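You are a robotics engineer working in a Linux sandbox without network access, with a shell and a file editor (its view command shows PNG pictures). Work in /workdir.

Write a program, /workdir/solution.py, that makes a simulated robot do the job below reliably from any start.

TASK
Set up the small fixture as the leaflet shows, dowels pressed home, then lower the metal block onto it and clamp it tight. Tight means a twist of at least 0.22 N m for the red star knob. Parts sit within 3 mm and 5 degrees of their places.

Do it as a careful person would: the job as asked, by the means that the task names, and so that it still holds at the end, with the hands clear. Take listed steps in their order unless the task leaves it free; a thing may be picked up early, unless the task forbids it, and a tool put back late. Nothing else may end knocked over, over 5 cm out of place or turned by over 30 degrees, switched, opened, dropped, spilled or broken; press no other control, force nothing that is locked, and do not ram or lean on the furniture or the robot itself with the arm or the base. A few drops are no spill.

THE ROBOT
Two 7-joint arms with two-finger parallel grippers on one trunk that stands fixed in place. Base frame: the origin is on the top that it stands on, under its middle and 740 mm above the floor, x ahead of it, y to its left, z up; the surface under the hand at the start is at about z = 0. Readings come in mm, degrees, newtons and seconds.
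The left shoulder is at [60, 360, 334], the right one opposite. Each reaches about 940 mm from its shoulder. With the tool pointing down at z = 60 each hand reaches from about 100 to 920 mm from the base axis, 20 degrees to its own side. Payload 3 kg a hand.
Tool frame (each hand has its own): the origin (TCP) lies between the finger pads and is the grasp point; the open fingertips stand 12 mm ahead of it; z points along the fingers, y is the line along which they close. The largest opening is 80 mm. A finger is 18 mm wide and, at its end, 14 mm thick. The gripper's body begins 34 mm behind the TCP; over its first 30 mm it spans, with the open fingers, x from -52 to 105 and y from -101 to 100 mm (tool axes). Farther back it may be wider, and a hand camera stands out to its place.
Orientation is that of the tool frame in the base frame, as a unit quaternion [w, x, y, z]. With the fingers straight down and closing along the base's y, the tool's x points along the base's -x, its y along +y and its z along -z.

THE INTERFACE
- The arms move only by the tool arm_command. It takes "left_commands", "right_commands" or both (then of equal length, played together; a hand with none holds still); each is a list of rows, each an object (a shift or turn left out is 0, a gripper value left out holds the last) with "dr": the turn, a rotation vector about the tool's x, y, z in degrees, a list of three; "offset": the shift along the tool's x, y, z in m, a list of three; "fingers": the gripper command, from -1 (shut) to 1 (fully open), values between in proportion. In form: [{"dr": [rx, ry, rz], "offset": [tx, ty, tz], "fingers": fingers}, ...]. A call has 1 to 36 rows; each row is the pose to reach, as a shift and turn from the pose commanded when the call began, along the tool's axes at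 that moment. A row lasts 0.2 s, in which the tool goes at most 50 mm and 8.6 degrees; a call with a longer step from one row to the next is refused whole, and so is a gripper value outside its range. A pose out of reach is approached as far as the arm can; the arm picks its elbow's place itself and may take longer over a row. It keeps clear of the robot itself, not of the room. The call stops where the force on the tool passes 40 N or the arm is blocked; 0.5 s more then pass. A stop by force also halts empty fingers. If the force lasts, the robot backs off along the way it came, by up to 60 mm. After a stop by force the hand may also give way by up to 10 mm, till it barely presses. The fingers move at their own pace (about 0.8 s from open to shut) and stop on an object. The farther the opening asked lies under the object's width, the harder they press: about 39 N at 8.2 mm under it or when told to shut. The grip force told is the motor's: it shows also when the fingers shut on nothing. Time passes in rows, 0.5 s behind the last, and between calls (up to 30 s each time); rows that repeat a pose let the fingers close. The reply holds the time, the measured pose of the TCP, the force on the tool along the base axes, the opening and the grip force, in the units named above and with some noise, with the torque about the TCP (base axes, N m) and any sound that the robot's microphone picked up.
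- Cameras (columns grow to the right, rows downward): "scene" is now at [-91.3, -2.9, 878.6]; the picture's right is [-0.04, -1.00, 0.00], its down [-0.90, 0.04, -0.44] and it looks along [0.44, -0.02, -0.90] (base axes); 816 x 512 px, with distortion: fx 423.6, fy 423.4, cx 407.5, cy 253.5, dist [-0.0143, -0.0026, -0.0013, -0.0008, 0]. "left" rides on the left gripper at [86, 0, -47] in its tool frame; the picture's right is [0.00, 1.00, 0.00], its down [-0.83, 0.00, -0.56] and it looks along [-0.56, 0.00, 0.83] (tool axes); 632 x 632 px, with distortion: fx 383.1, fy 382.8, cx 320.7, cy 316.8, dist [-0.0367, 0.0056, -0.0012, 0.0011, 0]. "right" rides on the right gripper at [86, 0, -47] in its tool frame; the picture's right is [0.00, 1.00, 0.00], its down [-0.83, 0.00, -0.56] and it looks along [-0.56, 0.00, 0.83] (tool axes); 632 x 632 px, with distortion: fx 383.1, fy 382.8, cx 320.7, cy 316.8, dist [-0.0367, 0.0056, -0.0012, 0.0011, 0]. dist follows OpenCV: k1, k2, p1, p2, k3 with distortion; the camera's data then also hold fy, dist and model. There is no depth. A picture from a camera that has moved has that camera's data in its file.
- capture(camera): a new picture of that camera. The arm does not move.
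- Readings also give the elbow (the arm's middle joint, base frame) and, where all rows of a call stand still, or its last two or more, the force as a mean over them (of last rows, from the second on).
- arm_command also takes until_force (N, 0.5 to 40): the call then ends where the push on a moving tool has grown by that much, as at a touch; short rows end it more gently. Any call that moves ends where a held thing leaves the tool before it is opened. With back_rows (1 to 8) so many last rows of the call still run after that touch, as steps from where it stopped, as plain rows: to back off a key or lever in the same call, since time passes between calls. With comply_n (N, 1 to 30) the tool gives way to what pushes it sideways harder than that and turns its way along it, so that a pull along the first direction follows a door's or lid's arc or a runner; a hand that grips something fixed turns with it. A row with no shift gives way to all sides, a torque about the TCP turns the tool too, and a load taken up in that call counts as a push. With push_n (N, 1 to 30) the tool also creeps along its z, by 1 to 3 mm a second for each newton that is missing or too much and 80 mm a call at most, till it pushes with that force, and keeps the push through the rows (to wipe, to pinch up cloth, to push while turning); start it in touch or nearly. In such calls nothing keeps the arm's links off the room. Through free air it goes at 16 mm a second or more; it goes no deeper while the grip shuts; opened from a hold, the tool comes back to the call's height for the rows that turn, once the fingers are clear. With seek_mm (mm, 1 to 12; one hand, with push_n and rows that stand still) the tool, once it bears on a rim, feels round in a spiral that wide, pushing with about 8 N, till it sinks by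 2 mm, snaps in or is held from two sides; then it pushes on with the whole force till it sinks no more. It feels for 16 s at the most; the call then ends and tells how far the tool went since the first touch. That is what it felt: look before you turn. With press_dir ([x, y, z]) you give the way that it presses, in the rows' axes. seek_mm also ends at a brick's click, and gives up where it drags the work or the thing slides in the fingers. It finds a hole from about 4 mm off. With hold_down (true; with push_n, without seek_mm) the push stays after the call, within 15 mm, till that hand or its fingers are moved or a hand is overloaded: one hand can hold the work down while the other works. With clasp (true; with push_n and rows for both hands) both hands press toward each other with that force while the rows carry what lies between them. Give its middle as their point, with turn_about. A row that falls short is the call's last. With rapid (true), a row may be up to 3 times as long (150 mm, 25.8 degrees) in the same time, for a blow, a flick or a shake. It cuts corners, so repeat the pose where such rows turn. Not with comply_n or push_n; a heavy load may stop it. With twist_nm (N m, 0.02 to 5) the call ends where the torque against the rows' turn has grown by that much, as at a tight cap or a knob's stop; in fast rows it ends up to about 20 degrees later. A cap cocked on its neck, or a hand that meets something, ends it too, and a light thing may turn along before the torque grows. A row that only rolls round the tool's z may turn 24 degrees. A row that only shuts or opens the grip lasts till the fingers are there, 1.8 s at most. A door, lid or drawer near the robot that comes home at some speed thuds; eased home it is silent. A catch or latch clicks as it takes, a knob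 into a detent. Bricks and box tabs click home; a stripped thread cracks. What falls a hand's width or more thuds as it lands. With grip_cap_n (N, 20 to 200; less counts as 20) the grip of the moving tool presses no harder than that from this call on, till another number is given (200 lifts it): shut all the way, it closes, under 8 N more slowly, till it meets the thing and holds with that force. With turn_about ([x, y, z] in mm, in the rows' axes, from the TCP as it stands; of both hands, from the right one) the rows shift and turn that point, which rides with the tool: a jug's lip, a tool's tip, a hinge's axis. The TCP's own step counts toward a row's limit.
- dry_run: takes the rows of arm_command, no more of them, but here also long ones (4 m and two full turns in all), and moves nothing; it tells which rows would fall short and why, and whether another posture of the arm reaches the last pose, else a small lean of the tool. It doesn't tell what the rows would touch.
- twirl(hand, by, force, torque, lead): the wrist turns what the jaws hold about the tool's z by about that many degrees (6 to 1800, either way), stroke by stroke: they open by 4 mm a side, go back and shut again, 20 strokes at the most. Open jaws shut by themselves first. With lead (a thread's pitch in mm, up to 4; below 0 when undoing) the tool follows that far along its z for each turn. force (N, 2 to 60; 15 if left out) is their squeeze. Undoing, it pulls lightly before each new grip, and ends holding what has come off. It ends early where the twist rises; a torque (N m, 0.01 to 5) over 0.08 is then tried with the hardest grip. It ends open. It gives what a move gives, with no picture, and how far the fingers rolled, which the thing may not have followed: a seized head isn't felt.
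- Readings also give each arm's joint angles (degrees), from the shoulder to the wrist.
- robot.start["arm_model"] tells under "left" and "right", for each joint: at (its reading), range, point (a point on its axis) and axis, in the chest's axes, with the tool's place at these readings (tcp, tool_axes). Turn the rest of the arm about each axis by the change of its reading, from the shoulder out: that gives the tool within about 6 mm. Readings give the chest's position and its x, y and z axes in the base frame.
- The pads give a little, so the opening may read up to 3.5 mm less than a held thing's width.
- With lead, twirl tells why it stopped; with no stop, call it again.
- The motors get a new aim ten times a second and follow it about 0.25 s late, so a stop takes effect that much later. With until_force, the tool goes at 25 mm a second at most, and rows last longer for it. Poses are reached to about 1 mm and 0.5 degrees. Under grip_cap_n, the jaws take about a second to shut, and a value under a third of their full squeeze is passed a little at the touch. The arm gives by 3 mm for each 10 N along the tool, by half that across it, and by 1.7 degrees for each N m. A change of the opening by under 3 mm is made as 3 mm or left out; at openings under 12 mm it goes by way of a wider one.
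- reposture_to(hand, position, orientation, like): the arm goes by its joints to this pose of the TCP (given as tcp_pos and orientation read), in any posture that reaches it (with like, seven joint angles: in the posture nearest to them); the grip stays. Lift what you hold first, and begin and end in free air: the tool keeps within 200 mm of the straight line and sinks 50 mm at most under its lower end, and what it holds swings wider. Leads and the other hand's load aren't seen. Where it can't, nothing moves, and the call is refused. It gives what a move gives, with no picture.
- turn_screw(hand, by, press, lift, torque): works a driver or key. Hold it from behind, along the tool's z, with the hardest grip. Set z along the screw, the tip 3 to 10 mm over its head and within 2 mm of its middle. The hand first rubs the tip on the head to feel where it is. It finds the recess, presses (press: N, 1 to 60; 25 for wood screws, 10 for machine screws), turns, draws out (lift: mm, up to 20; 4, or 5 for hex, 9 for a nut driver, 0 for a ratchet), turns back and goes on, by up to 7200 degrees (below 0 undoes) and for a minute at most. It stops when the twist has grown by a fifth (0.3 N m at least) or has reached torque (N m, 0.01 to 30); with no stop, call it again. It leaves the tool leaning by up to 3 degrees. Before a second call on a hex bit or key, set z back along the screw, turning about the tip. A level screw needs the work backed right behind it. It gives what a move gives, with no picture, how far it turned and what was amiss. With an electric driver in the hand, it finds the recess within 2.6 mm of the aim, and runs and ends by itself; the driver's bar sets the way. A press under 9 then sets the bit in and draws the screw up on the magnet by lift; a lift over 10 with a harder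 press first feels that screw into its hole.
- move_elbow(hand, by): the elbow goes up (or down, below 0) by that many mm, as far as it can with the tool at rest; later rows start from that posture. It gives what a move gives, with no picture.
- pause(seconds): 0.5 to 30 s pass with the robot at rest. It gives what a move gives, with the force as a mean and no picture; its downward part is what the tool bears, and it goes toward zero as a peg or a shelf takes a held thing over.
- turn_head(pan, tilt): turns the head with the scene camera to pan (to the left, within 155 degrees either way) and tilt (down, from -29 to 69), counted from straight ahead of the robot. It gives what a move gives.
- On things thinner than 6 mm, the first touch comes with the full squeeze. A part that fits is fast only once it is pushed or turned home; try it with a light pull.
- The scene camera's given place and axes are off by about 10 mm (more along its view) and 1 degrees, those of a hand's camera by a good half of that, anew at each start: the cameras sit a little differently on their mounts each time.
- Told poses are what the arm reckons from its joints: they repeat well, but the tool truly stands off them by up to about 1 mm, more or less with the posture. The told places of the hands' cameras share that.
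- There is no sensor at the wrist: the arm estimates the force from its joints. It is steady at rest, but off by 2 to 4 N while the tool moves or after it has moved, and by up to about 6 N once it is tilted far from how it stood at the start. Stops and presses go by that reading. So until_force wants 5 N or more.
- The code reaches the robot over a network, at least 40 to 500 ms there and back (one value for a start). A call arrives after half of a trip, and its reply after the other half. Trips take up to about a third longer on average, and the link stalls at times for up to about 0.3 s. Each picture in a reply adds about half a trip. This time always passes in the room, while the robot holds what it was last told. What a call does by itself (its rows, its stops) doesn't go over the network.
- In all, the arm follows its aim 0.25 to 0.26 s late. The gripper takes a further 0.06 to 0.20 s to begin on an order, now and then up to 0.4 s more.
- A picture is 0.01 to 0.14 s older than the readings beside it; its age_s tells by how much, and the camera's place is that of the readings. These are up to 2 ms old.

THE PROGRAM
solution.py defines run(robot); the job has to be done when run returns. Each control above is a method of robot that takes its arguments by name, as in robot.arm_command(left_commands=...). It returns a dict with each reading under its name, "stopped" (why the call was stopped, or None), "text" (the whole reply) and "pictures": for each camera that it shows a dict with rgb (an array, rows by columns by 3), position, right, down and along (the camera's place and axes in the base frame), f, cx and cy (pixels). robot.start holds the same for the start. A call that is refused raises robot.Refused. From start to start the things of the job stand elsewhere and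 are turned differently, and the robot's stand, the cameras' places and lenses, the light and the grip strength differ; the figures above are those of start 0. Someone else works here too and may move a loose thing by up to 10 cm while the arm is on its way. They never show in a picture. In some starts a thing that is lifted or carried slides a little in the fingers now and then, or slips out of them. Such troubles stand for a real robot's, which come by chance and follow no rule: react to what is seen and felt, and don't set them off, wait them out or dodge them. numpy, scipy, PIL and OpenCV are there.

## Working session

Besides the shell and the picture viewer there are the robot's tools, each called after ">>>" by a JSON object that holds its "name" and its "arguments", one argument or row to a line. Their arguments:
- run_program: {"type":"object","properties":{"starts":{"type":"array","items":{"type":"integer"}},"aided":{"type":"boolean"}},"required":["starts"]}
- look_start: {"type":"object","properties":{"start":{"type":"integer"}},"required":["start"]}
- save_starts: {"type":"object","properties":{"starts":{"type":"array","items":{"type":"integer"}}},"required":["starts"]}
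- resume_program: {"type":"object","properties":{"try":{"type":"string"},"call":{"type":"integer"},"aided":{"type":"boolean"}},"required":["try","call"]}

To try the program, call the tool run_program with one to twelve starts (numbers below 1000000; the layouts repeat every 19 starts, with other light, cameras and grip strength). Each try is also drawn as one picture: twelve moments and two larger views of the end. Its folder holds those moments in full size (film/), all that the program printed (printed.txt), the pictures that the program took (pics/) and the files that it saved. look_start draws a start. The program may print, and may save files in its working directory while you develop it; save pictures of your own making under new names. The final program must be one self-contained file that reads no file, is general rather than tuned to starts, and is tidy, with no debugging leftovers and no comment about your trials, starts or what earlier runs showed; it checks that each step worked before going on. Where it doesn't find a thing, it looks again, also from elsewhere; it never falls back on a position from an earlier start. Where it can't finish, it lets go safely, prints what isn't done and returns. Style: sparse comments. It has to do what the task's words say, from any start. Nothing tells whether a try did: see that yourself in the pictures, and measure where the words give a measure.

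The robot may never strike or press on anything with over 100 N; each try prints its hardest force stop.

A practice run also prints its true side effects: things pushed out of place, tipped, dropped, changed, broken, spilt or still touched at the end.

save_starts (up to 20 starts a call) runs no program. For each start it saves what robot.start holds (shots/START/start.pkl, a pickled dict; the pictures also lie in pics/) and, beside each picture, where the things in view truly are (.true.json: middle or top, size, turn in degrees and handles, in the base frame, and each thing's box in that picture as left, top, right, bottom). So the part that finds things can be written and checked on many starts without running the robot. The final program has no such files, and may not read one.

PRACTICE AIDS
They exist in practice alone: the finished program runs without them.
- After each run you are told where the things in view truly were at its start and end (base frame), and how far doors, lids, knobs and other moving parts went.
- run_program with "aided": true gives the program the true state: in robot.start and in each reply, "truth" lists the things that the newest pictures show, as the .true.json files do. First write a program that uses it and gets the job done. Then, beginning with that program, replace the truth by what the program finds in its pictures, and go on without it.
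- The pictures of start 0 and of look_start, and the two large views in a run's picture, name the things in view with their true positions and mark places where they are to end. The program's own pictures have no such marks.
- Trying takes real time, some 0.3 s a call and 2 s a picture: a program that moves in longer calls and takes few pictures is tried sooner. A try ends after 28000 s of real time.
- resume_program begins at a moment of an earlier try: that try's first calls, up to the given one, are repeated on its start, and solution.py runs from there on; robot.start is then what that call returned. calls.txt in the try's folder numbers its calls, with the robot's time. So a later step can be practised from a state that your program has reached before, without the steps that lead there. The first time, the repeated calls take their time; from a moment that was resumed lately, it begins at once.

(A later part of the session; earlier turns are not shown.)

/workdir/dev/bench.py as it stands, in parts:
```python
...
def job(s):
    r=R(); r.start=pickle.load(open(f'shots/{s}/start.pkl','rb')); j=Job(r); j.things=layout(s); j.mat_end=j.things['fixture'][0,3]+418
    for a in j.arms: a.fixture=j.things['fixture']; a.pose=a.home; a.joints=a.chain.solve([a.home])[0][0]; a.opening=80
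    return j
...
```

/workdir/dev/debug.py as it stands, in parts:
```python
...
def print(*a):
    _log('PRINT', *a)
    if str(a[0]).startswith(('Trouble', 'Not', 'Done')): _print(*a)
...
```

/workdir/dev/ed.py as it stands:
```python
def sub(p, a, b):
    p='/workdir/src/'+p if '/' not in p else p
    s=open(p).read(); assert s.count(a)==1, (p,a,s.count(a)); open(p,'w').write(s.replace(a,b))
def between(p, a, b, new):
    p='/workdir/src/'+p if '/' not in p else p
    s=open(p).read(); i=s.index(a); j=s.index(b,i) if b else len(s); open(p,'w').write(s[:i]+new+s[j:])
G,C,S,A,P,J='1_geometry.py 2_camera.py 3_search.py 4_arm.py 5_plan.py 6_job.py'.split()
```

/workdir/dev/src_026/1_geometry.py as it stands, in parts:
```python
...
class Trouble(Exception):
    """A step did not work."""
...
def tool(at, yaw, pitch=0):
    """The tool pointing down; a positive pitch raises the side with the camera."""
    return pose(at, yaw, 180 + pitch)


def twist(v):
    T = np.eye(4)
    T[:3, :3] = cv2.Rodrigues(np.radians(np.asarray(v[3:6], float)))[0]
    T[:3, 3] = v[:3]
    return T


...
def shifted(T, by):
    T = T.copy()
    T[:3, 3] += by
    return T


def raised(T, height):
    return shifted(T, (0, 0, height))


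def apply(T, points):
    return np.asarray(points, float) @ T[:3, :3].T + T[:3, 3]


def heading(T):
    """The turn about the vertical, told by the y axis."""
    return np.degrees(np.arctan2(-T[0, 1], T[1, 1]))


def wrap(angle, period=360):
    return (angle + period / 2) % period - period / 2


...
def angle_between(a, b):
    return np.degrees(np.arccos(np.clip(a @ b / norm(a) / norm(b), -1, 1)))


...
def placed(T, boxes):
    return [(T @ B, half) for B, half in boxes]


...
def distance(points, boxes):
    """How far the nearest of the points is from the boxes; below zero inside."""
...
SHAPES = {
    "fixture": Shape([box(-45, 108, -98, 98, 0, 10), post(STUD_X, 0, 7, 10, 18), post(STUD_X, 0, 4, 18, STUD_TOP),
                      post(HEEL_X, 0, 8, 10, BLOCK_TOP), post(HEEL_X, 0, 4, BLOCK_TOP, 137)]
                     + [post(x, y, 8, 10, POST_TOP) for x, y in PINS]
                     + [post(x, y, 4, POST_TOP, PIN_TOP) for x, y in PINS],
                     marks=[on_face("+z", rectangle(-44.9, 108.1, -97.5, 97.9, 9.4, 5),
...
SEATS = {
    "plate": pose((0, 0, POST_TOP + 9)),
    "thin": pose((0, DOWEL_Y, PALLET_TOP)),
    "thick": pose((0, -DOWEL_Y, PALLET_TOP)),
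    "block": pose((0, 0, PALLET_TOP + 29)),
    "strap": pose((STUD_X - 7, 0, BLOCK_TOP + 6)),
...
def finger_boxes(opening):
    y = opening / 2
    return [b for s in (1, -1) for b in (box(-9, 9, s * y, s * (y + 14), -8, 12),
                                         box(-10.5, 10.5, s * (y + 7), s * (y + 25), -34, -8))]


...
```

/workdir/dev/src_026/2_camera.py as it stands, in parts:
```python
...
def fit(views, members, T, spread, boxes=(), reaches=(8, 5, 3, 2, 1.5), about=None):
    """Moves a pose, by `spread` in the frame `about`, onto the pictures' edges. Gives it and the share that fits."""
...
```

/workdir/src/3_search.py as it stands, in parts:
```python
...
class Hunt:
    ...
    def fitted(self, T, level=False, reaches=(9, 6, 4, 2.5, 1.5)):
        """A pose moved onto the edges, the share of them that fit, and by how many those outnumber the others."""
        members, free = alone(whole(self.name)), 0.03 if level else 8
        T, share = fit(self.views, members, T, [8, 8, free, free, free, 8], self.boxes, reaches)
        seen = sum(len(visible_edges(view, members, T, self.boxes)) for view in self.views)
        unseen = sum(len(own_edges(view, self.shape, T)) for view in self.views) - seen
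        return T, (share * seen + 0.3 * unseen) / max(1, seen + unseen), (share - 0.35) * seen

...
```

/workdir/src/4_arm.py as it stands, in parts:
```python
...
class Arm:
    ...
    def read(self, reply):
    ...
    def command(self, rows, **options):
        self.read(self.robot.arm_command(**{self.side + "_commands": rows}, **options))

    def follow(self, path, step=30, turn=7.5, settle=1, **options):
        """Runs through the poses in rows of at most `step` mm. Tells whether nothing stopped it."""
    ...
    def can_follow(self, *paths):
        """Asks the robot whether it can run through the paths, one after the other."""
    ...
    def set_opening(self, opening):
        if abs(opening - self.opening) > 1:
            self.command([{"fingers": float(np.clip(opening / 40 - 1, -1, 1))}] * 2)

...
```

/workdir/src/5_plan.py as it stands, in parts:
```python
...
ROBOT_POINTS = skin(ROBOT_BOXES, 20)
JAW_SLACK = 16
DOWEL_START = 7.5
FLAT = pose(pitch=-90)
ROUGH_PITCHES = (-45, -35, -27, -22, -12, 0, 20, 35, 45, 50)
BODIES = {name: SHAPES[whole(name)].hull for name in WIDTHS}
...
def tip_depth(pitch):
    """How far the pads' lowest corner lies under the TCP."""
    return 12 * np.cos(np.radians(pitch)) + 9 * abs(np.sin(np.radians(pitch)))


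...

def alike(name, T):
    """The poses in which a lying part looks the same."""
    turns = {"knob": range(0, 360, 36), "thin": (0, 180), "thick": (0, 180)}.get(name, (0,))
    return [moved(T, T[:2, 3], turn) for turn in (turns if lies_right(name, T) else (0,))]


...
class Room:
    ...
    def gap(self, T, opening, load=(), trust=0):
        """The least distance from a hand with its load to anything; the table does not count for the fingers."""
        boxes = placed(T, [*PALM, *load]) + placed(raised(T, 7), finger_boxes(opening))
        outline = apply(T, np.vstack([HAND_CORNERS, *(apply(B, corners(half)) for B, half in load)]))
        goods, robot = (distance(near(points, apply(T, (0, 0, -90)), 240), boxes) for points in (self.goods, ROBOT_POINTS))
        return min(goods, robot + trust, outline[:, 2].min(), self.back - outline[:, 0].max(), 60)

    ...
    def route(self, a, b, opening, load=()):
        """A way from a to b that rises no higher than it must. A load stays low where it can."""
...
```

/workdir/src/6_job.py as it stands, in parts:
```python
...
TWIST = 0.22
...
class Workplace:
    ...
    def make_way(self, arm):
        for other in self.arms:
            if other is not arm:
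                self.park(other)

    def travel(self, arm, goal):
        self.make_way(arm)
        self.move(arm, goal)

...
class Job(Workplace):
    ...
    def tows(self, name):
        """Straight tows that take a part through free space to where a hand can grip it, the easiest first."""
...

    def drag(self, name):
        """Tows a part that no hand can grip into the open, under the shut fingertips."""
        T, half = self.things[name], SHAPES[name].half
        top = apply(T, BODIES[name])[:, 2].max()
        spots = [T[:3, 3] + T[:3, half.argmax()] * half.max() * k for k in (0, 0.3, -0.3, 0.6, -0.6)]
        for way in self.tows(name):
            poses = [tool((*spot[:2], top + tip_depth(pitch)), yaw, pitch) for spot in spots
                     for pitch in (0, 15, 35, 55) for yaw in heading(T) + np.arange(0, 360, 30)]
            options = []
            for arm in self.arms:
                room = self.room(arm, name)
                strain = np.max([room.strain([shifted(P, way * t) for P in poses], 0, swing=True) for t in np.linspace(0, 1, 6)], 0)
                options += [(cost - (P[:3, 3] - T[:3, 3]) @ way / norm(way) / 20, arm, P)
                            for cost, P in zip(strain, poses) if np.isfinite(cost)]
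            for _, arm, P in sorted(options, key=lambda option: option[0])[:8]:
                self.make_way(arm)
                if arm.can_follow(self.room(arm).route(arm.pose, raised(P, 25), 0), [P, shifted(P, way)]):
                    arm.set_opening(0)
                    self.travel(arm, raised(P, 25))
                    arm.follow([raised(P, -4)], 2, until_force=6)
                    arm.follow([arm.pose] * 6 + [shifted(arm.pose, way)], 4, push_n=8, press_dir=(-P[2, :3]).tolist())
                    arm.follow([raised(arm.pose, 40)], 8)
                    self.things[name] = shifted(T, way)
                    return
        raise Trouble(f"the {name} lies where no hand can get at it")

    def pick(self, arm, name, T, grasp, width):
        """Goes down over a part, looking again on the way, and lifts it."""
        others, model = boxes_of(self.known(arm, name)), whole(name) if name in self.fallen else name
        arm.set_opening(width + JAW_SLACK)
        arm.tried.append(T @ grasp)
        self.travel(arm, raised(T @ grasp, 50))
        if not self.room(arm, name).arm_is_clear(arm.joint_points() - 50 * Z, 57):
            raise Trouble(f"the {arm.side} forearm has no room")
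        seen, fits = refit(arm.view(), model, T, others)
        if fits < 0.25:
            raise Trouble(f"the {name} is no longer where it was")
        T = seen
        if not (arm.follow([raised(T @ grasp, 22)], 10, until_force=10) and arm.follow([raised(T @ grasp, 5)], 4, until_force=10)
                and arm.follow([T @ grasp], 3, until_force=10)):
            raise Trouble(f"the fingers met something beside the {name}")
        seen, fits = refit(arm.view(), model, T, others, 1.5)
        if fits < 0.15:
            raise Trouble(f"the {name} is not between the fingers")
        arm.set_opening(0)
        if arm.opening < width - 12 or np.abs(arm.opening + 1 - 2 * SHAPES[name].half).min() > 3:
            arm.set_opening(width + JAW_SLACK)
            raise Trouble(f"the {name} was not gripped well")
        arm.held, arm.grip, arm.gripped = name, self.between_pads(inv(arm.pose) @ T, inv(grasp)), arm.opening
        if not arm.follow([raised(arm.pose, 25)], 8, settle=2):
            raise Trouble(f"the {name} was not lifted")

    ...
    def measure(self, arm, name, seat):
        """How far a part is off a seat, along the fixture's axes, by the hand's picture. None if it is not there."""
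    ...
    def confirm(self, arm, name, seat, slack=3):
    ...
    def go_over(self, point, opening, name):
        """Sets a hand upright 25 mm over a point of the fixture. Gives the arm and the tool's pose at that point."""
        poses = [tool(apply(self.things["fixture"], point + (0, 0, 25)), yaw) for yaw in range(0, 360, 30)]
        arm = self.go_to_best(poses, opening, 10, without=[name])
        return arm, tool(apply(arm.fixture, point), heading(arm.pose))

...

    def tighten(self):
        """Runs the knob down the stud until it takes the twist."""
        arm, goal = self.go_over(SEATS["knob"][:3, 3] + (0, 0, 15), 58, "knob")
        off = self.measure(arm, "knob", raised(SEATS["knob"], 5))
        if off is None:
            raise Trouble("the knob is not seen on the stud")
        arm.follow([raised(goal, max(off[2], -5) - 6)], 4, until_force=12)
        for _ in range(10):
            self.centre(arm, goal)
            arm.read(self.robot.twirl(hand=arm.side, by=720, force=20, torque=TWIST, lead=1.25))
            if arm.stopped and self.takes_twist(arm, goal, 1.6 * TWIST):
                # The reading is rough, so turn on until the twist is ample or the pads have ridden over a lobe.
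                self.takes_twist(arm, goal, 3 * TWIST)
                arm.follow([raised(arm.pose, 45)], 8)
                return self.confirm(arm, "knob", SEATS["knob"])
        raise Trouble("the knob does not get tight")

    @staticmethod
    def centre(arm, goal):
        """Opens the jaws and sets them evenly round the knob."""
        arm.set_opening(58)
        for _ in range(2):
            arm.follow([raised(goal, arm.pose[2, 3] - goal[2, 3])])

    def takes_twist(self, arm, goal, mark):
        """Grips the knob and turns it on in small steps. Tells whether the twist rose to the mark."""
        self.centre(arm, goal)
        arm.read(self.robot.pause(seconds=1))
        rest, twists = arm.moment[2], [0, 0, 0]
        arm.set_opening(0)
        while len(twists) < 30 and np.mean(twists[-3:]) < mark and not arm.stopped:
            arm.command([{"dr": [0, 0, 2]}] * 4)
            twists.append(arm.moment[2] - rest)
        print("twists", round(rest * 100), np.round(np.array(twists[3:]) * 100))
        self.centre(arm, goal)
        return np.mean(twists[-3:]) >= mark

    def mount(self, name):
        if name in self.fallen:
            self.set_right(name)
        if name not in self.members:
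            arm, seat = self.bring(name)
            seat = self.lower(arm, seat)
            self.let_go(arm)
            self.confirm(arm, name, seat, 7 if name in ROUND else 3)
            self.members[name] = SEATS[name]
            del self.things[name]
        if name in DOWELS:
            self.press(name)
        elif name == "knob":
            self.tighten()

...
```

```bash
cd /workdir && PYTHONPATH=dev python3 - <<'E'
from ed import *
between(J,'''    def tighten(self):''','''    def mount(self, name):''','''    def tighten(self):
        """Runs the knob down the stud until it takes the twist. The fingertips stay well over the strap."""
        arm, over = self.go_over(SEATS["knob"][:3, 3] + (0, 0, 15), 58, "knob")
        goal = raised(over, -7)
        if self.measure(arm, "knob", raised(SEATS["knob"], 5)) is None or not arm.follow([goal], 4, until_force=12):
            raise Trouble("the knob is not on the stud")
        for _ in range(10):
            self.centre(arm, goal)
            arm.read(self.robot.twirl(hand=arm.side, by=720, force=20, torque=TWIST, lead=1.25))
            # The reading is rough, so the twist has to pass its mark amply, and twice.
            if arm.stopped and all(self.turn_on(arm, goal, share * TWIST) > 1.6 * TWIST for share in (2, 3)):
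                arm.follow([raised(arm.pose, 45)], 8)
                return self.confirm(arm, "knob", SEATS["knob"])
        raise Trouble("the knob does not get tight")

    @staticmethod
    def centre(arm, goal):
        """Opens the jaws and sets them evenly round the knob."""
        arm.set_opening(58)
        for _ in range(2):
            arm.follow([goal])

    def turn_on(self, arm, goal, limit):
        """Turns the knob in small steps, till the twist is at the limit or the pads have ridden over a lobe. Gives its peak."""
        self.centre(arm, goal)
        arm.read(self.robot.pause(seconds=1))
        rest, twists, peak = arm.moment[2], [0, 0], 0
        arm.set_opening(0)
        while len(twists) < 30 and peak < limit and not arm.stopped:
            arm.command([{"dr": [0, 0, 2]}] * 4)
            twists.append(arm.moment[2] - rest)
            peak = max(peak, np.median(twists[-3:]))
        print("twists", round(rest * 100), np.round(np.array(twists[2:]) * 100))
        self.centre(arm, goal)
        return peak

''')
sub(S,'''        T, share = fit(self.views, members, T, [8, 8, free, free, free, 8], self.boxes, reaches)
''','''        T, share = fit(self.views, members, T, [8, 8, free, free, free, 8], self.boxes, reaches)
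        T = raised(T, max(0, -apply(T, self.shape.hull)[:, 2].min()))
''')
sub(P,'''def alike(name, T):''','''def pushes(name, T, way):
    """Poses of the shut hand just behind a part that is to go this way, with their costs."""
    points, bearing = apply(T, SHAPES[name].points), np.degrees(np.arctan2(way[1], way[0]))
    for pitch, yaw in itertools.product((0, 15, 35), range(0, 360, 30)):
        P = tool((*T[:2, 3], tip_depth(pitch) + 2), bearing + yaw, pitch)
        while distance(points, placed(P, finger_boxes(0))) < PUSH_GAP:
            P = shifted(P, -2 * way / norm(way))
        yield P, abs(wrap(yaw, 90)) / 15 + pitch / 30


def presses(name, T, way):
    """Poses of the shut hand on top of a part that is to go this way, with their costs."""
    half, top = SHAPES[name].half, apply(T, BODIES[name])[:, 2].max()
    for share, pitch, yaw in itertools.product((0, 0.3, -0.3, 0.6, -0.6), (0, 15, 35, 55), range(0, 360, 30)):
        off = T[:3, half.argmax()] * half.max() * share
        yield tool((*(T[:3, 3] + off)[:2], top + tip_depth(pitch)), heading(T) + yaw, pitch), -off @ way / norm(way) / 20


def alike(name, T):''')
sub(P,'''JAW_SLACK = 16
''','''JAW_SLACK = 16
PUSH_GAP = 5
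''')
between(J,'''    def drag(self, name):''','''    def pick(self, arm, name, T, grasp, width):''','''    def hand_for_tow(self, name, way, contacts):
        """The arm and the pose among the contacts from which the shut hand can best go along the way, or None."""
        (poses, costs), options = zip(*contacts), []
        for arm in self.arms:
            strain, room = np.array(costs), self.room(arm, name)
            for t in np.linspace(0, 1, 6):
                left = np.flatnonzero(np.isfinite(strain))
                if len(left):
                    strain[left] = np.maximum(strain[left], np.array(costs)[left] + room.strain([shifted(poses[k], way * t) for k in left], 0, swing=True))
            options += [(cost, arm, P) for cost, P in zip(strain, poses) if np.isfinite(cost)]
        for _, arm, P in sorted(options, key=lambda option: option[0])[:8]:
            self.make_way(arm)
            if arm.can_follow(self.room(arm).route(arm.pose, raised(P, 25), 0), [P, shifted(P, way)]):
                return arm, P
        return None

    def drag(self, name):
        """Moves a part that no hand can grip into the open: pushed from behind, or else under the fingertips."""
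        T = self.things[name]
        for contacts, ways in zip((pushes, presses), itertools.tee(self.tows(name))):
            for way in ways:
                if found := self.hand_for_tow(name, way, contacts(name, T, way)):
                    arm, P = found
                    arm.set_opening(0)
                    arm.tried.append(P)
                    self.travel(arm, raised(P, 25))
                    if contacts is presses:
                        arm.follow([raised(P, -4)], 2, until_force=6)
                        arm.follow([arm.pose] * 6 + [shifted(arm.pose, way)], 4, push_n=12, press_dir=(-P[2, :3]).tolist())
                    elif arm.follow([P], 3, until_force=8):
                        arm.follow([shifted(P, way * (1 + PUSH_GAP / norm(way)))], 4, until_force=20)
                    arm.follow([shifted(arm.pose, 40 * Z - 3 * way / norm(way))], 8)
                    self.things[name] = shifted(T, way)
                    return
        raise Trouble(f"the {name} lies where no hand can get at it")

''')
E
python3 -V; cat > dev/t38.py <<'E'
import sys; sys.argv=['x','src']+sys.argv[1:]
src=open('dev/bench.py').read().split("if __name__")[0]; exec(src)
np.set_printoptions(precision=1)
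s,name=int(sys.argv[2]),sys.argv[3]
j=job(s)
for n in ('plate','thin','thick','block','strap','knob'):
    if n==name: break
    j.things.pop(n,None); j.members[n]=SEATS[n]
t0=time.time(); T=j.things[name]; print(s,name,T[:3,3],heading(T))
for way in itertools.islice(j.tows(name),8):
    f=j.hand_for_tow(name,way,pushes(name,T,way))
    print(way, f and (f[0].side,f[1][:3,3],round(heading(f[1])),round(angle_between(f[1][:3,2],-Z))), round(time.time()-t0))
E
(python3 dev/t38.py 3 strap; python3 dev/t38.py 6 thick) > dev/b1.txt 2>&1 & (python3 dev/t38.py 0 strap; python3 dev/t38.py 14 thin) > dev/b2.txt 2>&1; wait; cat dev/b1.txt dev/b2.txt
```

```text
Python 3.13.15
3 strap [ 231. -277.    6.] 98.00000000000001
[ 153.9 -197.     0. ] None 54
[ 135.4 -173.4    0. ] None 56
[ 117.  -149.7    0. ] None 57
[-34.8 247.6   0. ] None 60
[-30.6 217.9   0. ] None 64
[  98.5 -126.1    0. ] None 66
[  80.  -102.4    0. ] None 68
[-26.4 188.2   0. ] None 71
6 thick [ 210. -104.    8.] 119.99999999999999
[-86.6  50.    0. ] None 45
[-60.6  35.    0. ] None 47
[-34.6  20.    0. ] None 48
[112.6 -65.    0. ] None 51
[-50.   86.6   0. ] None 53
[-65.  112.6   0. ] None 54
[-20.   34.6   0. ] None 56
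[-40.   0.   0.] None 58
0 strap [477.  22.   6.] -81.0
[-15.6  98.8   0. ] None 22
[35.8 93.4  0. ] None 24
14 thin [437.  64.   6.] -108.00000000000001
[-38.   12.4   0. ] None 38
[-66.6  21.6   0. ] None 41
[-95.1  30.9   0. ] None 44
[-123.6   40.2    0. ] None 47
[-152.2   49.4    0. ] None 50
[-180.7   58.7    0. ] None 53
[12.4 38.   0. ] None 55
[ 58.7 180.7   0. ] None 57
```

```bash
cd /workdir && cat > dev/t39.py <<'E'
import sys; sys.argv=['x','src']+sys.argv[1:]
src=open('dev/bench.py').read().split("if __name__")[0]; exec(src)
np.set_printoptions(precision=0)
s,name=int(sys.argv[2]),sys.argv[3]; way=np.array([float(sys.argv[4]),float(sys.argv[5]),0])
j=job(s)
for n in ('plate','thin','thick','block','strap','knob'):
    if n==name: break
    j.things.pop(n,None); j.members[n]=SEATS[n]
T=j.things[name]; arm=j.arms[int(sys.argv[6])]; room=j.room(arm,name)
for P,c in pushes(name,T,way):
    ps=[shifted(P,way*t) for t in np.linspace(0,1,6)]
    print(P[:3,3],round(heading(P)),round(angle_between(P[:3,2],-Z)),'gap',np.array([room.gap(Q,0) for Q in ps]),'strain',room.strain(ps,0,swing=True))
E
python3 dev/t39.py 3 strap 98 -126 1
```

```text
[ 192. -226.   14.] -52 0 gap [-10.  -4. -16.  -2.  21.  46.] strain [inf inf inf inf  9.  9.]
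[ 195. -231.   14.] -22 0 gap [ 0.  3. -3. -9.  2. 27.] strain [inf inf inf inf inf  9.]
[ 198. -234.   14.] 8 0 gap [ 2.  3. -1. 10. 16. 28.] strain [inf inf inf 10.  9.  9.]
[ 192. -226.   14.] 38 0 gap [-4. -8.  7. 28. 46. 48.] strain [inf inf inf  9.  9.  9.]
[ 192. -226.   14.] 68 0 gap [ 6. -0. 13. 17. 34. 48.] strain [inf inf inf 10.  9.  9.]
[ 192. -226.   14.] 98 0 gap [-3. -9.  2. 18. 38. 48.] strain [inf inf inf 10.  9.  9.]
[ 192. -226.   14.] 128 0 gap [-10.  -4. -16.  -2.  21.  46.] strain [inf inf inf inf  9.  9.]
[ 195. -231.   14.] 158 0 gap [ 0.  3. -3. -9.  2. 27.] strain [inf inf inf inf inf  9.]
[ 198. -234.   14.] -172 0 gap [-7.  1. 26. 10. 16. 28.] strain [inf inf inf 10.  9.  9.]
[ 192. -226.   14.] -142 0 gap [ 9. -7. -7. -3. 19. 46.] strain [inf inf inf inf  9.  9.]
[ 192. -226.   14.] -112 0 gap [ 6. -0. 11. -6. -7. 16.] strain [inf inf inf inf inf  9.]
[ 192. -226.   14.] -82 0 gap [-3. -9.  2. 18. 25. 15.] strain [inf inf inf 10.  9.  9.]
[ 193. -228.   16.] -52 15 gap [-11. -11. -13.   5.  30.  44.] strain [inf inf inf 12.  9.  9.]
[ 197. -233.   16.] -22 15 gap [ -6. -15.  -6. -13.   7.  32.] strain [inf inf inf inf 11.  9.]
[ 199. -236.   16.] 8 15 gap [25.  3. -6.  1.  2. 27.] strain [inf inf inf inf inf  9.]
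[ 192. -226.   16.] 38 15 gap [-2.  4. 12. 17. 21. 26.] strain [inf inf 10.  9.  9.  9.]
[ 192. -226.   16.] 68 15 gap [-12.   2.  18.  16.  31.  44.] strain [inf inf  9. 10.  9.  9.]
[ 192. -226.   16.] 98 15 gap [  3. -14. -12.  11.  33.  44.] strain [inf inf inf 11.  9.  9.]
[ 190. -225.   16.] 128 15 gap [  4. -11. -11. -12.   2.  27.] strain [inf inf inf inf inf  9.]
[ 194. -230.   16.] 158 15 gap [ -9. -12. -28. -11.  -1.  15.] strain [inf inf inf inf inf  9.]
[ 195. -231.   16.] -172 15 gap [-23. -31. -27. -11.   2.  21.] strain [inf inf inf inf inf  9.]
[ 189. -223.   16.] -142 15 gap [-33. -31. -27. -10.  -1.  15.] strain [inf inf inf inf inf  9.]
[ 192. -226.   16.] -112 15 gap [-30. -20.  -5.   3.  23.  38.] strain [inf inf inf inf  9.  9.]
[ 192. -226.   16.] -82 15 gap [-12. -12.   2.  21.  33.  36.] strain [inf inf inf 11.  9.  9.]
[ 192. -226.   17.] -52 35 gap [ -5. -17.  -6.  14.  23.  23.] strain [inf inf inf 10.  9.  4.]
[ 195. -231.   17.] -22 35 gap [-24. -18. -16. -10.  10.  23.] strain [inf inf inf inf  5.  3.]
[ 199. -236.   17.] 8 35 gap [-16. -24. -24.  -5.  -2.  23.] strain [inf inf inf inf inf  3.]
[ 193. -228.   17.] 38 35 gap [-19. -19. -19. -19. -16.  -1.] strain [inf inf inf inf inf inf]
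[ 192. -226.   17.] 68 35 gap [-23. -24. -22. -10.  -8.   4.] strain [inf inf inf inf inf inf]
[ 192. -226.   17.] 98 35 gap [  5. -12. -23. -24.  -8.   6.] strain [12. inf inf inf inf 11.]
[ 189. -223.   17.] 128 35 gap [  9.  -6. -11. -17.  -7.  -2.] strain [10. inf inf inf inf inf]
[ 192. -226.   17.] 158 35 gap [-13. -18. -22. -16. -16. -14.] strain [inf inf inf inf inf inf]
[ 192. -226.   17.] -172 35 gap [-23. -22. -41. -36. -25. -15.] strain [inf inf inf inf inf inf]
[ 189. -223.   17.] -142 35 gap [-44. -48. -35. -26. -17.  -3.] strain [inf inf inf inf inf inf]
[ 192. -226.   17.] -112 35 gap [-26. -21. -21.  -9.   7.  23.] strain [inf inf inf inf 11.  9.]
[ 192. -226.   17.] -82 35 gap [-21. -13.   4.  23.  23.  23.] strain [inf inf inf  9.  9.  9.]
```

```bash
cd /workdir && ls && wc -l src/*.py && cat src/5_plan.py
```

```text
dev
pics
runs
shots
solution.py
src
start0
  289 src/1_geometry.py
  140 src/2_camera.py
  256 src/3_search.py
  205 src/4_arm.py
  240 src/5_plan.py
  726 src/6_job.py
 1856 total
# ---------------------------------------------------------------- planning

WIDTHS = {"plate": 56, "block": 56, "strap": 24, "knob": 38, "thin": 12, "thick": 16}
HAND_CORNERS = np.vstack([apply(B, corners(half)) for B, half in PALM])
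ROBOT_POINTS = skin(ROBOT_BOXES, 20)
JAW_SLACK = 16
PUSH_GAP = 5
DOWEL_START = 7.5
FLAT = pose(pitch=-90)
ROUGH_PITCHES = (-45, -35, -27, -22, -12, 0, 20, 35, 45, 50)
BODIES = {name: SHAPES[whole(name)].hull for name in WIDTHS}
BODIES["knob"] = np.vstack([BODIES["knob"], turned((-11.5, 8.5))])


def tip_depth(pitch):
    """How far the pads' lowest corner lies under the TCP."""
    return 12 * np.cos(np.radians(pitch)) + 9 * abs(np.sin(np.radians(pitch)))


def grasps(name):
    """Tool poses in the frame of a part with which it can be fitted: pose, width and cost."""
    floor, width = 1.5 - SHAPES[name].half[0 if name in DOWELS else 2], WIDTHS[name]
    if name in ("plate", "block"):
        for side, pitch, off in itertools.product((1, -1), (0, 15, 30, 40), (0, 12, 18, 24, 30, 38)):
            z = floor + tip_depth(pitch) if name == "plate" else 17
            yield tool((0, -side * off, z), -90 * side, pitch), width, off / 8 + pitch / 40
    elif name == "strap":
        for yaw, pitch, x in itertools.product((0, 180), (0, 20, -12), (0, -10, -20)):
            yield tool((x, 0, floor + tip_depth(pitch)), yaw, pitch), width, abs(x) / 15 + abs(pitch) / 15 + (yaw == 0) / 2
    elif name == "knob":
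        yield tool((0, 0, 4), 0), width, 0
    else:
        # A leaning hand leaves the dowel's -z end free and can stand it upright.
        for pitch in (45, 35, -22):
            at = (tip_depth(90 - abs(pitch)) + DOWEL_START - 12.5, 0, floor + tip_depth(pitch))
            yield FLAT @ tool(at, 180 * (pitch < 0), pitch), width, abs(pitch - 45) / 60


def rough_grasps(name):
    """Tool poses with which a part can be moved about on the table."""
    if name in DOWELS:
        for yaw, skew, pitch in itertools.product((0, 90), (0, 15, -15, 25, -25), (0, 12, 25, 45, 60)):
            at = (0, 0, 1.5 - SHAPES[name].half[0] + tip_depth(pitch))
            width = 28 if yaw else WIDTHS[name] + 8 * bool(skew)
            yield FLAT @ tool(at, yaw + skew, pitch), width, yaw / 45 + (skew / 20) ** 2 + pitch / 40
    elif name == "knob":
        for pitch in (0, 20, 35, 50):
            yield tool((0, 0, 6), 0, pitch), WIDTHS[name], pitch / 30
    else:
        yield from grasps(name)
        for yaw, pitch, x in itertools.product((0, 180), (0, 20, 40, 55), (0, -20, 20, -34, 34)) if name == "strap" else ():
            yield tool((x, 0, tip_depth(pitch) - 4.5), yaw, pitch), WIDTHS[name], abs(x) / 15 + pitch / 15


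def hand_fits(T, opening, points):
    """Whether the hand at T stays off the table, and its fingers off the points."""
    fingers = placed(T, finger_boxes(opening) + finger_boxes(opening + JAW_SLACK))
    return (apply(T, HAND_CORNERS)[:, 2].min() > 4 and min(apply(B, corners(half))[:, 2].min() for B, half in fingers) > 1
            and distance(points, fingers) > 1)


def any_grasps(name, T, points):
    """Tool poses in the frame of a part that lies anyhow, among the points: pose, width and cost."""
    half, up = SHAPES[name].half, T[2, :3]
    if name in ROUND:
        axes = [np.cross(Z, up)] if abs(up[2]) < 0.95 else [pose(yaw=yaw)[:3, 0] for yaw in range(0, 180, 30)]
    else:
        axes = [axis for axis in (X, Y, Z) if half @ axis < 32 and abs(up @ axis) < 0.75]
    pad = np.array(list(itertools.product(range(-8, 9, 2), [0], range(-7, 12, 2))))
    # The pads touch a round part only near its axis.
    low, high, full = ((-4, -4, -4 if name == "knob" else -10), (4, 4, 10), 0.35) if name in ROUND else (-half, half, 1)
    for y, pitch in itertools.product([axis * side / norm(axis) for axis in axes for side in (1, -1)], ROUGH_PITCHES):
        width, first = 2 * (half[0] if name in ROUND else half @ np.abs(y)), Z if abs(y[2]) < 0.5 else X
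        down, grasp, found = y * (up @ y) - up, np.eye(4), []
        grasp[:3, :3] = np.array([np.cross(y, down / norm(down)), y, down / norm(down)]).T @ pose(pitch=pitch)[:3, :3]
        steps = [np.outer(np.linspace(-1, 1, 13) * (np.abs(way) @ half + 3), way) for way in (first, np.cross(y, first))]
        for at in (steps[0][:, None] + steps[1]).reshape(-1, 3):
            touch = apply(shifted(grasp, at), pad)
            overlap = ((touch > low) & (touch < high)).all(1).mean() / full
            if overlap > (0.55 if name in ROUND else 0.35):
                found.append((norm(at) / 15 + 4 * (1 - overlap), shifted(grasp, at)))
        for cost, G in sorted(found, key=lambda pair: pair[0]):
            if distance(SHAPES[name].points, placed(G, PALM)) > 3 and hand_fits(T @ G, width, points):
                yield G, width, cost + abs(pitch) / 40


def turnings(name, T, points):
    """Grasps of a fallen part, each with an attitude in which it can then be set down; the most helpful first."""
    half, found = SHAPES[name].half, {}
    for grasp, width, cost in any_grasps(name, T, points):
        y = grasp[:3, 1]
        first = Z if abs(y[2]) < 0.5 else X
        for up, short in itertools.product((first, -first, np.cross(y, first), np.cross(first, y)), (0, 7, -7, 14, -14)):
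            tipping = np.degrees(np.arctan2(np.abs(np.cross(y, up)) @ half, np.abs(up) @ half))
            key, rest = (*grasp[:3, :3].round(2).flat, *up.round(2)), np.eye(4)
            rest[:3, :3] = pose(pitch=short)[:3, :3] @ np.array([np.cross(y, up), y, up])
            rest[2, 3] = -apply(rest, BODIES[name])[:, 2].min()
            tilt = angle_between((rest @ grasp)[:3, 2], -Z)
            total = cost + 20 * turns_left(name, up) + abs(short) / 4 + tilt / 40
            if abs(short) < tipping / 2 and tilt < 60 and total < found.get(key, [np.inf])[0] and hand_fits(rest @ grasp, width, []):
                found[key] = total, grasp, width, rest
    return [option[1:] for option in sorted(found.values(), key=lambda option: option[0])]


def pushes(name, T, way):
    """Poses of the shut hand just behind a part that is to go this way, with their costs."""
    points, bearing = apply(T, SHAPES[name].points), np.degrees(np.arctan2(way[1], way[0]))
    for pitch, yaw in itertools.product((0, 15, 35), range(0, 360, 30)):
        P = tool((*T[:2, 3], tip_depth(pitch) + 2), bearing + yaw, pitch)
        while distance(points, placed(P, finger_boxes(0))) < PUSH_GAP:
            P = shifted(P, -2 * way / norm(way))
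        yield P, abs(wrap(yaw, 90)) / 15 + pitch / 30


def presses(name, T, way):
    """Poses of the shut hand on top of a part that is to go this way, with their costs."""
    half, top = SHAPES[name].half, apply(T, BODIES[name])[:, 2].max()
    for share, pitch, yaw in itertools.product((0, 0.3, -0.3, 0.6, -0.6), (0, 15, 35, 55), range(0, 360, 30)):
        off = T[:3, half.argmax()] * half.max() * share
        yield tool((*(T[:3, 3] + off)[:2], top + tip_depth(pitch)), heading(T) + yaw, pitch), -off @ way / norm(way) / 20


def alike(name, T):
    """The poses in which a lying part looks the same."""
    turns = {"knob": range(0, 360, 36), "thin": (0, 180), "thick": (0, 180)}.get(name, (0,))
    return [moved(T, T[:2, 3], turn) for turn in (turns if lies_right(name, T) else (0,))]


def moved(T, to, turn=0):
    return pose((*to, 0), turn) @ pose((*-T[:2, 3], 0)) @ T


def seats(name):
    """The poses in the fixture in which a part may be let go."""
    if name in DOWELS:
        return [pose((*SEATS[name][:2, 3], PALLET_TOP + 14 - DOWEL_START), yaw) for yaw in range(0, 360, 15)]
    if name == "knob":
        return [SEATS[name] @ pose(yaw=yaw) for yaw in range(0, 360, 30)]
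    return [SEATS[name]]


def looking(target, yaw, pitch, span):
    """The tool pose that aims the hand's camera at a point."""
    camera = tool((0, 0, 0), yaw, pitch) @ CAMERA
    return tool(target - camera[:3, 2] * span - camera[:3, 3], yaw, pitch)


def near(points, centre, radius):
    return points[norm(points - centre, axis=1) < radius]


def links(joints):
    """Points along the forearm and wrist."""
    return np.vstack([np.linspace(joints[3], joints[5], 8), joints[6]])


class Room:
    """What stands around one arm, as boxes and as points."""

    def __init__(self, arm, things, extra, mat_end):
        self.arm, self.chain = arm, arm.chain
        # A wall may stand right behind the mat.
        self.back = max(mat_end - 28, (things["leaflet"] @ LEAFLET_BOARD)[0, 3] + 110 if "leaflet" in things else 620)
        self.boxes = boxes_of(things)
        self.goods = np.vstack([apply(T, SHAPES[name].points) for name, T in things.items()] + [skin(extra, 20)])
        self.points = np.vstack([self.goods, ROBOT_POINTS])

    def gap(self, T, opening, load=(), trust=0):
        """The least distance from a hand with its load to anything; the table does not count for the fingers."""
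        boxes = placed(T, [*PALM, *load]) + placed(raised(T, 7), finger_boxes(opening))
        outline = apply(T, np.vstack([HAND_CORNERS, *(apply(B, corners(half)) for B, half in load)]))
        goods, robot = (distance(near(points, apply(T, (0, 0, -90)), 240), boxes) for points in (self.goods, ROBOT_POINTS))
        return min(goods, robot + trust, outline[:, 2].min(), self.back - outline[:, 0].max(), 60)

    def arm_is_clear(self, joints, radius=66):
        points = links(joints)
        return min(points[:, 2].min(), distance(points, self.boxes), self.back - points[:, 0].max()) > radius

    def strain(self, poses, opening, lifts=(0, 30, 60), least=4, swing=False):
        """A cost for each pose with its way up: high where it is tight or hard to reach, infinite if impossible."""
        costs, places = np.full(len(poses), np.inf), np.array(poses)[:, :3, 3]
        _, play, joints = self.chain.solve([raised(T, lift) for lift in (lifts[0], lifts[-1]) for T in poses])
        play = play.reshape(2, -1).min(0)
        own, other = (norm(places[:, :2] - self.chain.shoulder[:2] * (1, side), axis=1) for side in (1, -1))
        # By swinging its elbow, the arm gets nearer to its foot than in a plain posture.
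        play = np.maximum(play, 3 * (swing & (own < 330) & (places[:, 2] < 100)))
        across = np.abs(places[:, 1] - self.chain.shoulder[1])
        for k in np.flatnonzero(play > 2):
            if self.arm_is_clear(joints[k]) and self.gap(poses[k], opening) >= least:
                gap = min(self.gap(raised(poses[k], lift), opening) for lift in lifts)
                if gap >= least:
                    costs[k] = 4 * least / gap + 25 / min(play[k], 40) + max(0, across[k] - 480) / 60 + 6 * ramp(other[k], 310, 220)
        for T in self.arm.tried:
            costs += 1.5 * (np.abs((poses - T) * (60, 60, 60, 1)).max((1, 2)) < 10)
        return costs

    def route(self, a, b, opening, load=()):
        """A way from a to b that rises no higher than it must. A load stays low where it can."""
        # A hand that would pass through a straight wrist turns upright instead.
        sweeps = (self.chain.sweep(a, b, self.arm.joints[6] if a is self.arm.pose else None, blend) for blend in (1, 0.3))
        path = max(sweeps, key=lambda path: np.minimum(self.chain.solve(path)[0][:, 5], 12).mean())
        margins = [min(20, self.gap(raised(T, 300), opening, load, 16)) for T in path]
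        heights = np.array([T[2, 3] for T in path])
        if load:
            heights[1:-1] = heights.min()
        for _ in range(22):
            heights = np.minimum(np.maximum.accumulate(heights), np.maximum.accumulate(heights[::-1])[::-1])
            path = [raised(T, z - T[2, 3]) for T, z in zip(path, heights)]
            _, play, joints = self.chain.solve(path)
            tight = [T[2, 3] < 440 and (self.gap(T, opening, load, 16) < margins[k] or play[k] > 0 and not self.arm_is_clear(joints[k]))
                     for k, T in enumerate(path)]
            if not any(tight):
                break
            heights += 20 * np.array(tight)
        return [raised(T, heights[max(0, k - 1):k + 2].max() - T[2, 3]) for k, T in enumerate(path)] + [b]

    def routes(self, goal, opening, load=()):
        """The direct way from where the arm is, then ways round, then ways that begin with a level step aside."""
        start = self.arm.pose
        yield self.route(start, goal, opening, load)
        asides = [shifted(start, pose(yaw=yaw)[:3, 0] * 100 + 30 * Z) for yaw in (0, 45, -45, 90, -90)]
        for via in [*asides, tool((380, 60 * self.arm.outward, 320), 0), self.arm.home]:
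            if self.gap(via, opening, load) > 15 and self.chain.solve([via])[1][0] > 5:
                yield self.route(start, via, opening, load) + self.route(via, goal, opening, load)
        least = min(15, self.gap(start, opening, load, 16) - 2)
        for length, yaw in itertools.product((70, 140), (0, 45, -45, 90, -90)):
            level = [shifted(start, pose(yaw=yaw)[:3, 0] * length * t) for t in np.linspace(0.2, 1, 5)]
            if all(self.gap(T, opening, load, 16) > least for T in level):
                yield level + self.route(level[-1], goal, opening, load)

    def escapes(self, opening, load=()):
        """Poses that the arm can reach by its joints, in a plain posture, without touching anything."""
        start = self.arm.pose
        least = min(15, self.gap(start, opening, load, 16) - 2)
        upright = tool(start[:3, 3], heading(start))
        for goal in [raised(T, lift) for lift in (0, 60, 130, 200) for T in (start, upright)] + [self.arm.home]:
            poses, joints, _ = self.chain.forward(self.arm.postures_to(goal, 4))
            if (self.chain.solve([goal])[1][0] > 5 and all(self.arm_is_clear(points, 60) for points in joints)
                    and all(self.gap(T, opening, load, 16) > least for T in poses)):
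                yield goal
```

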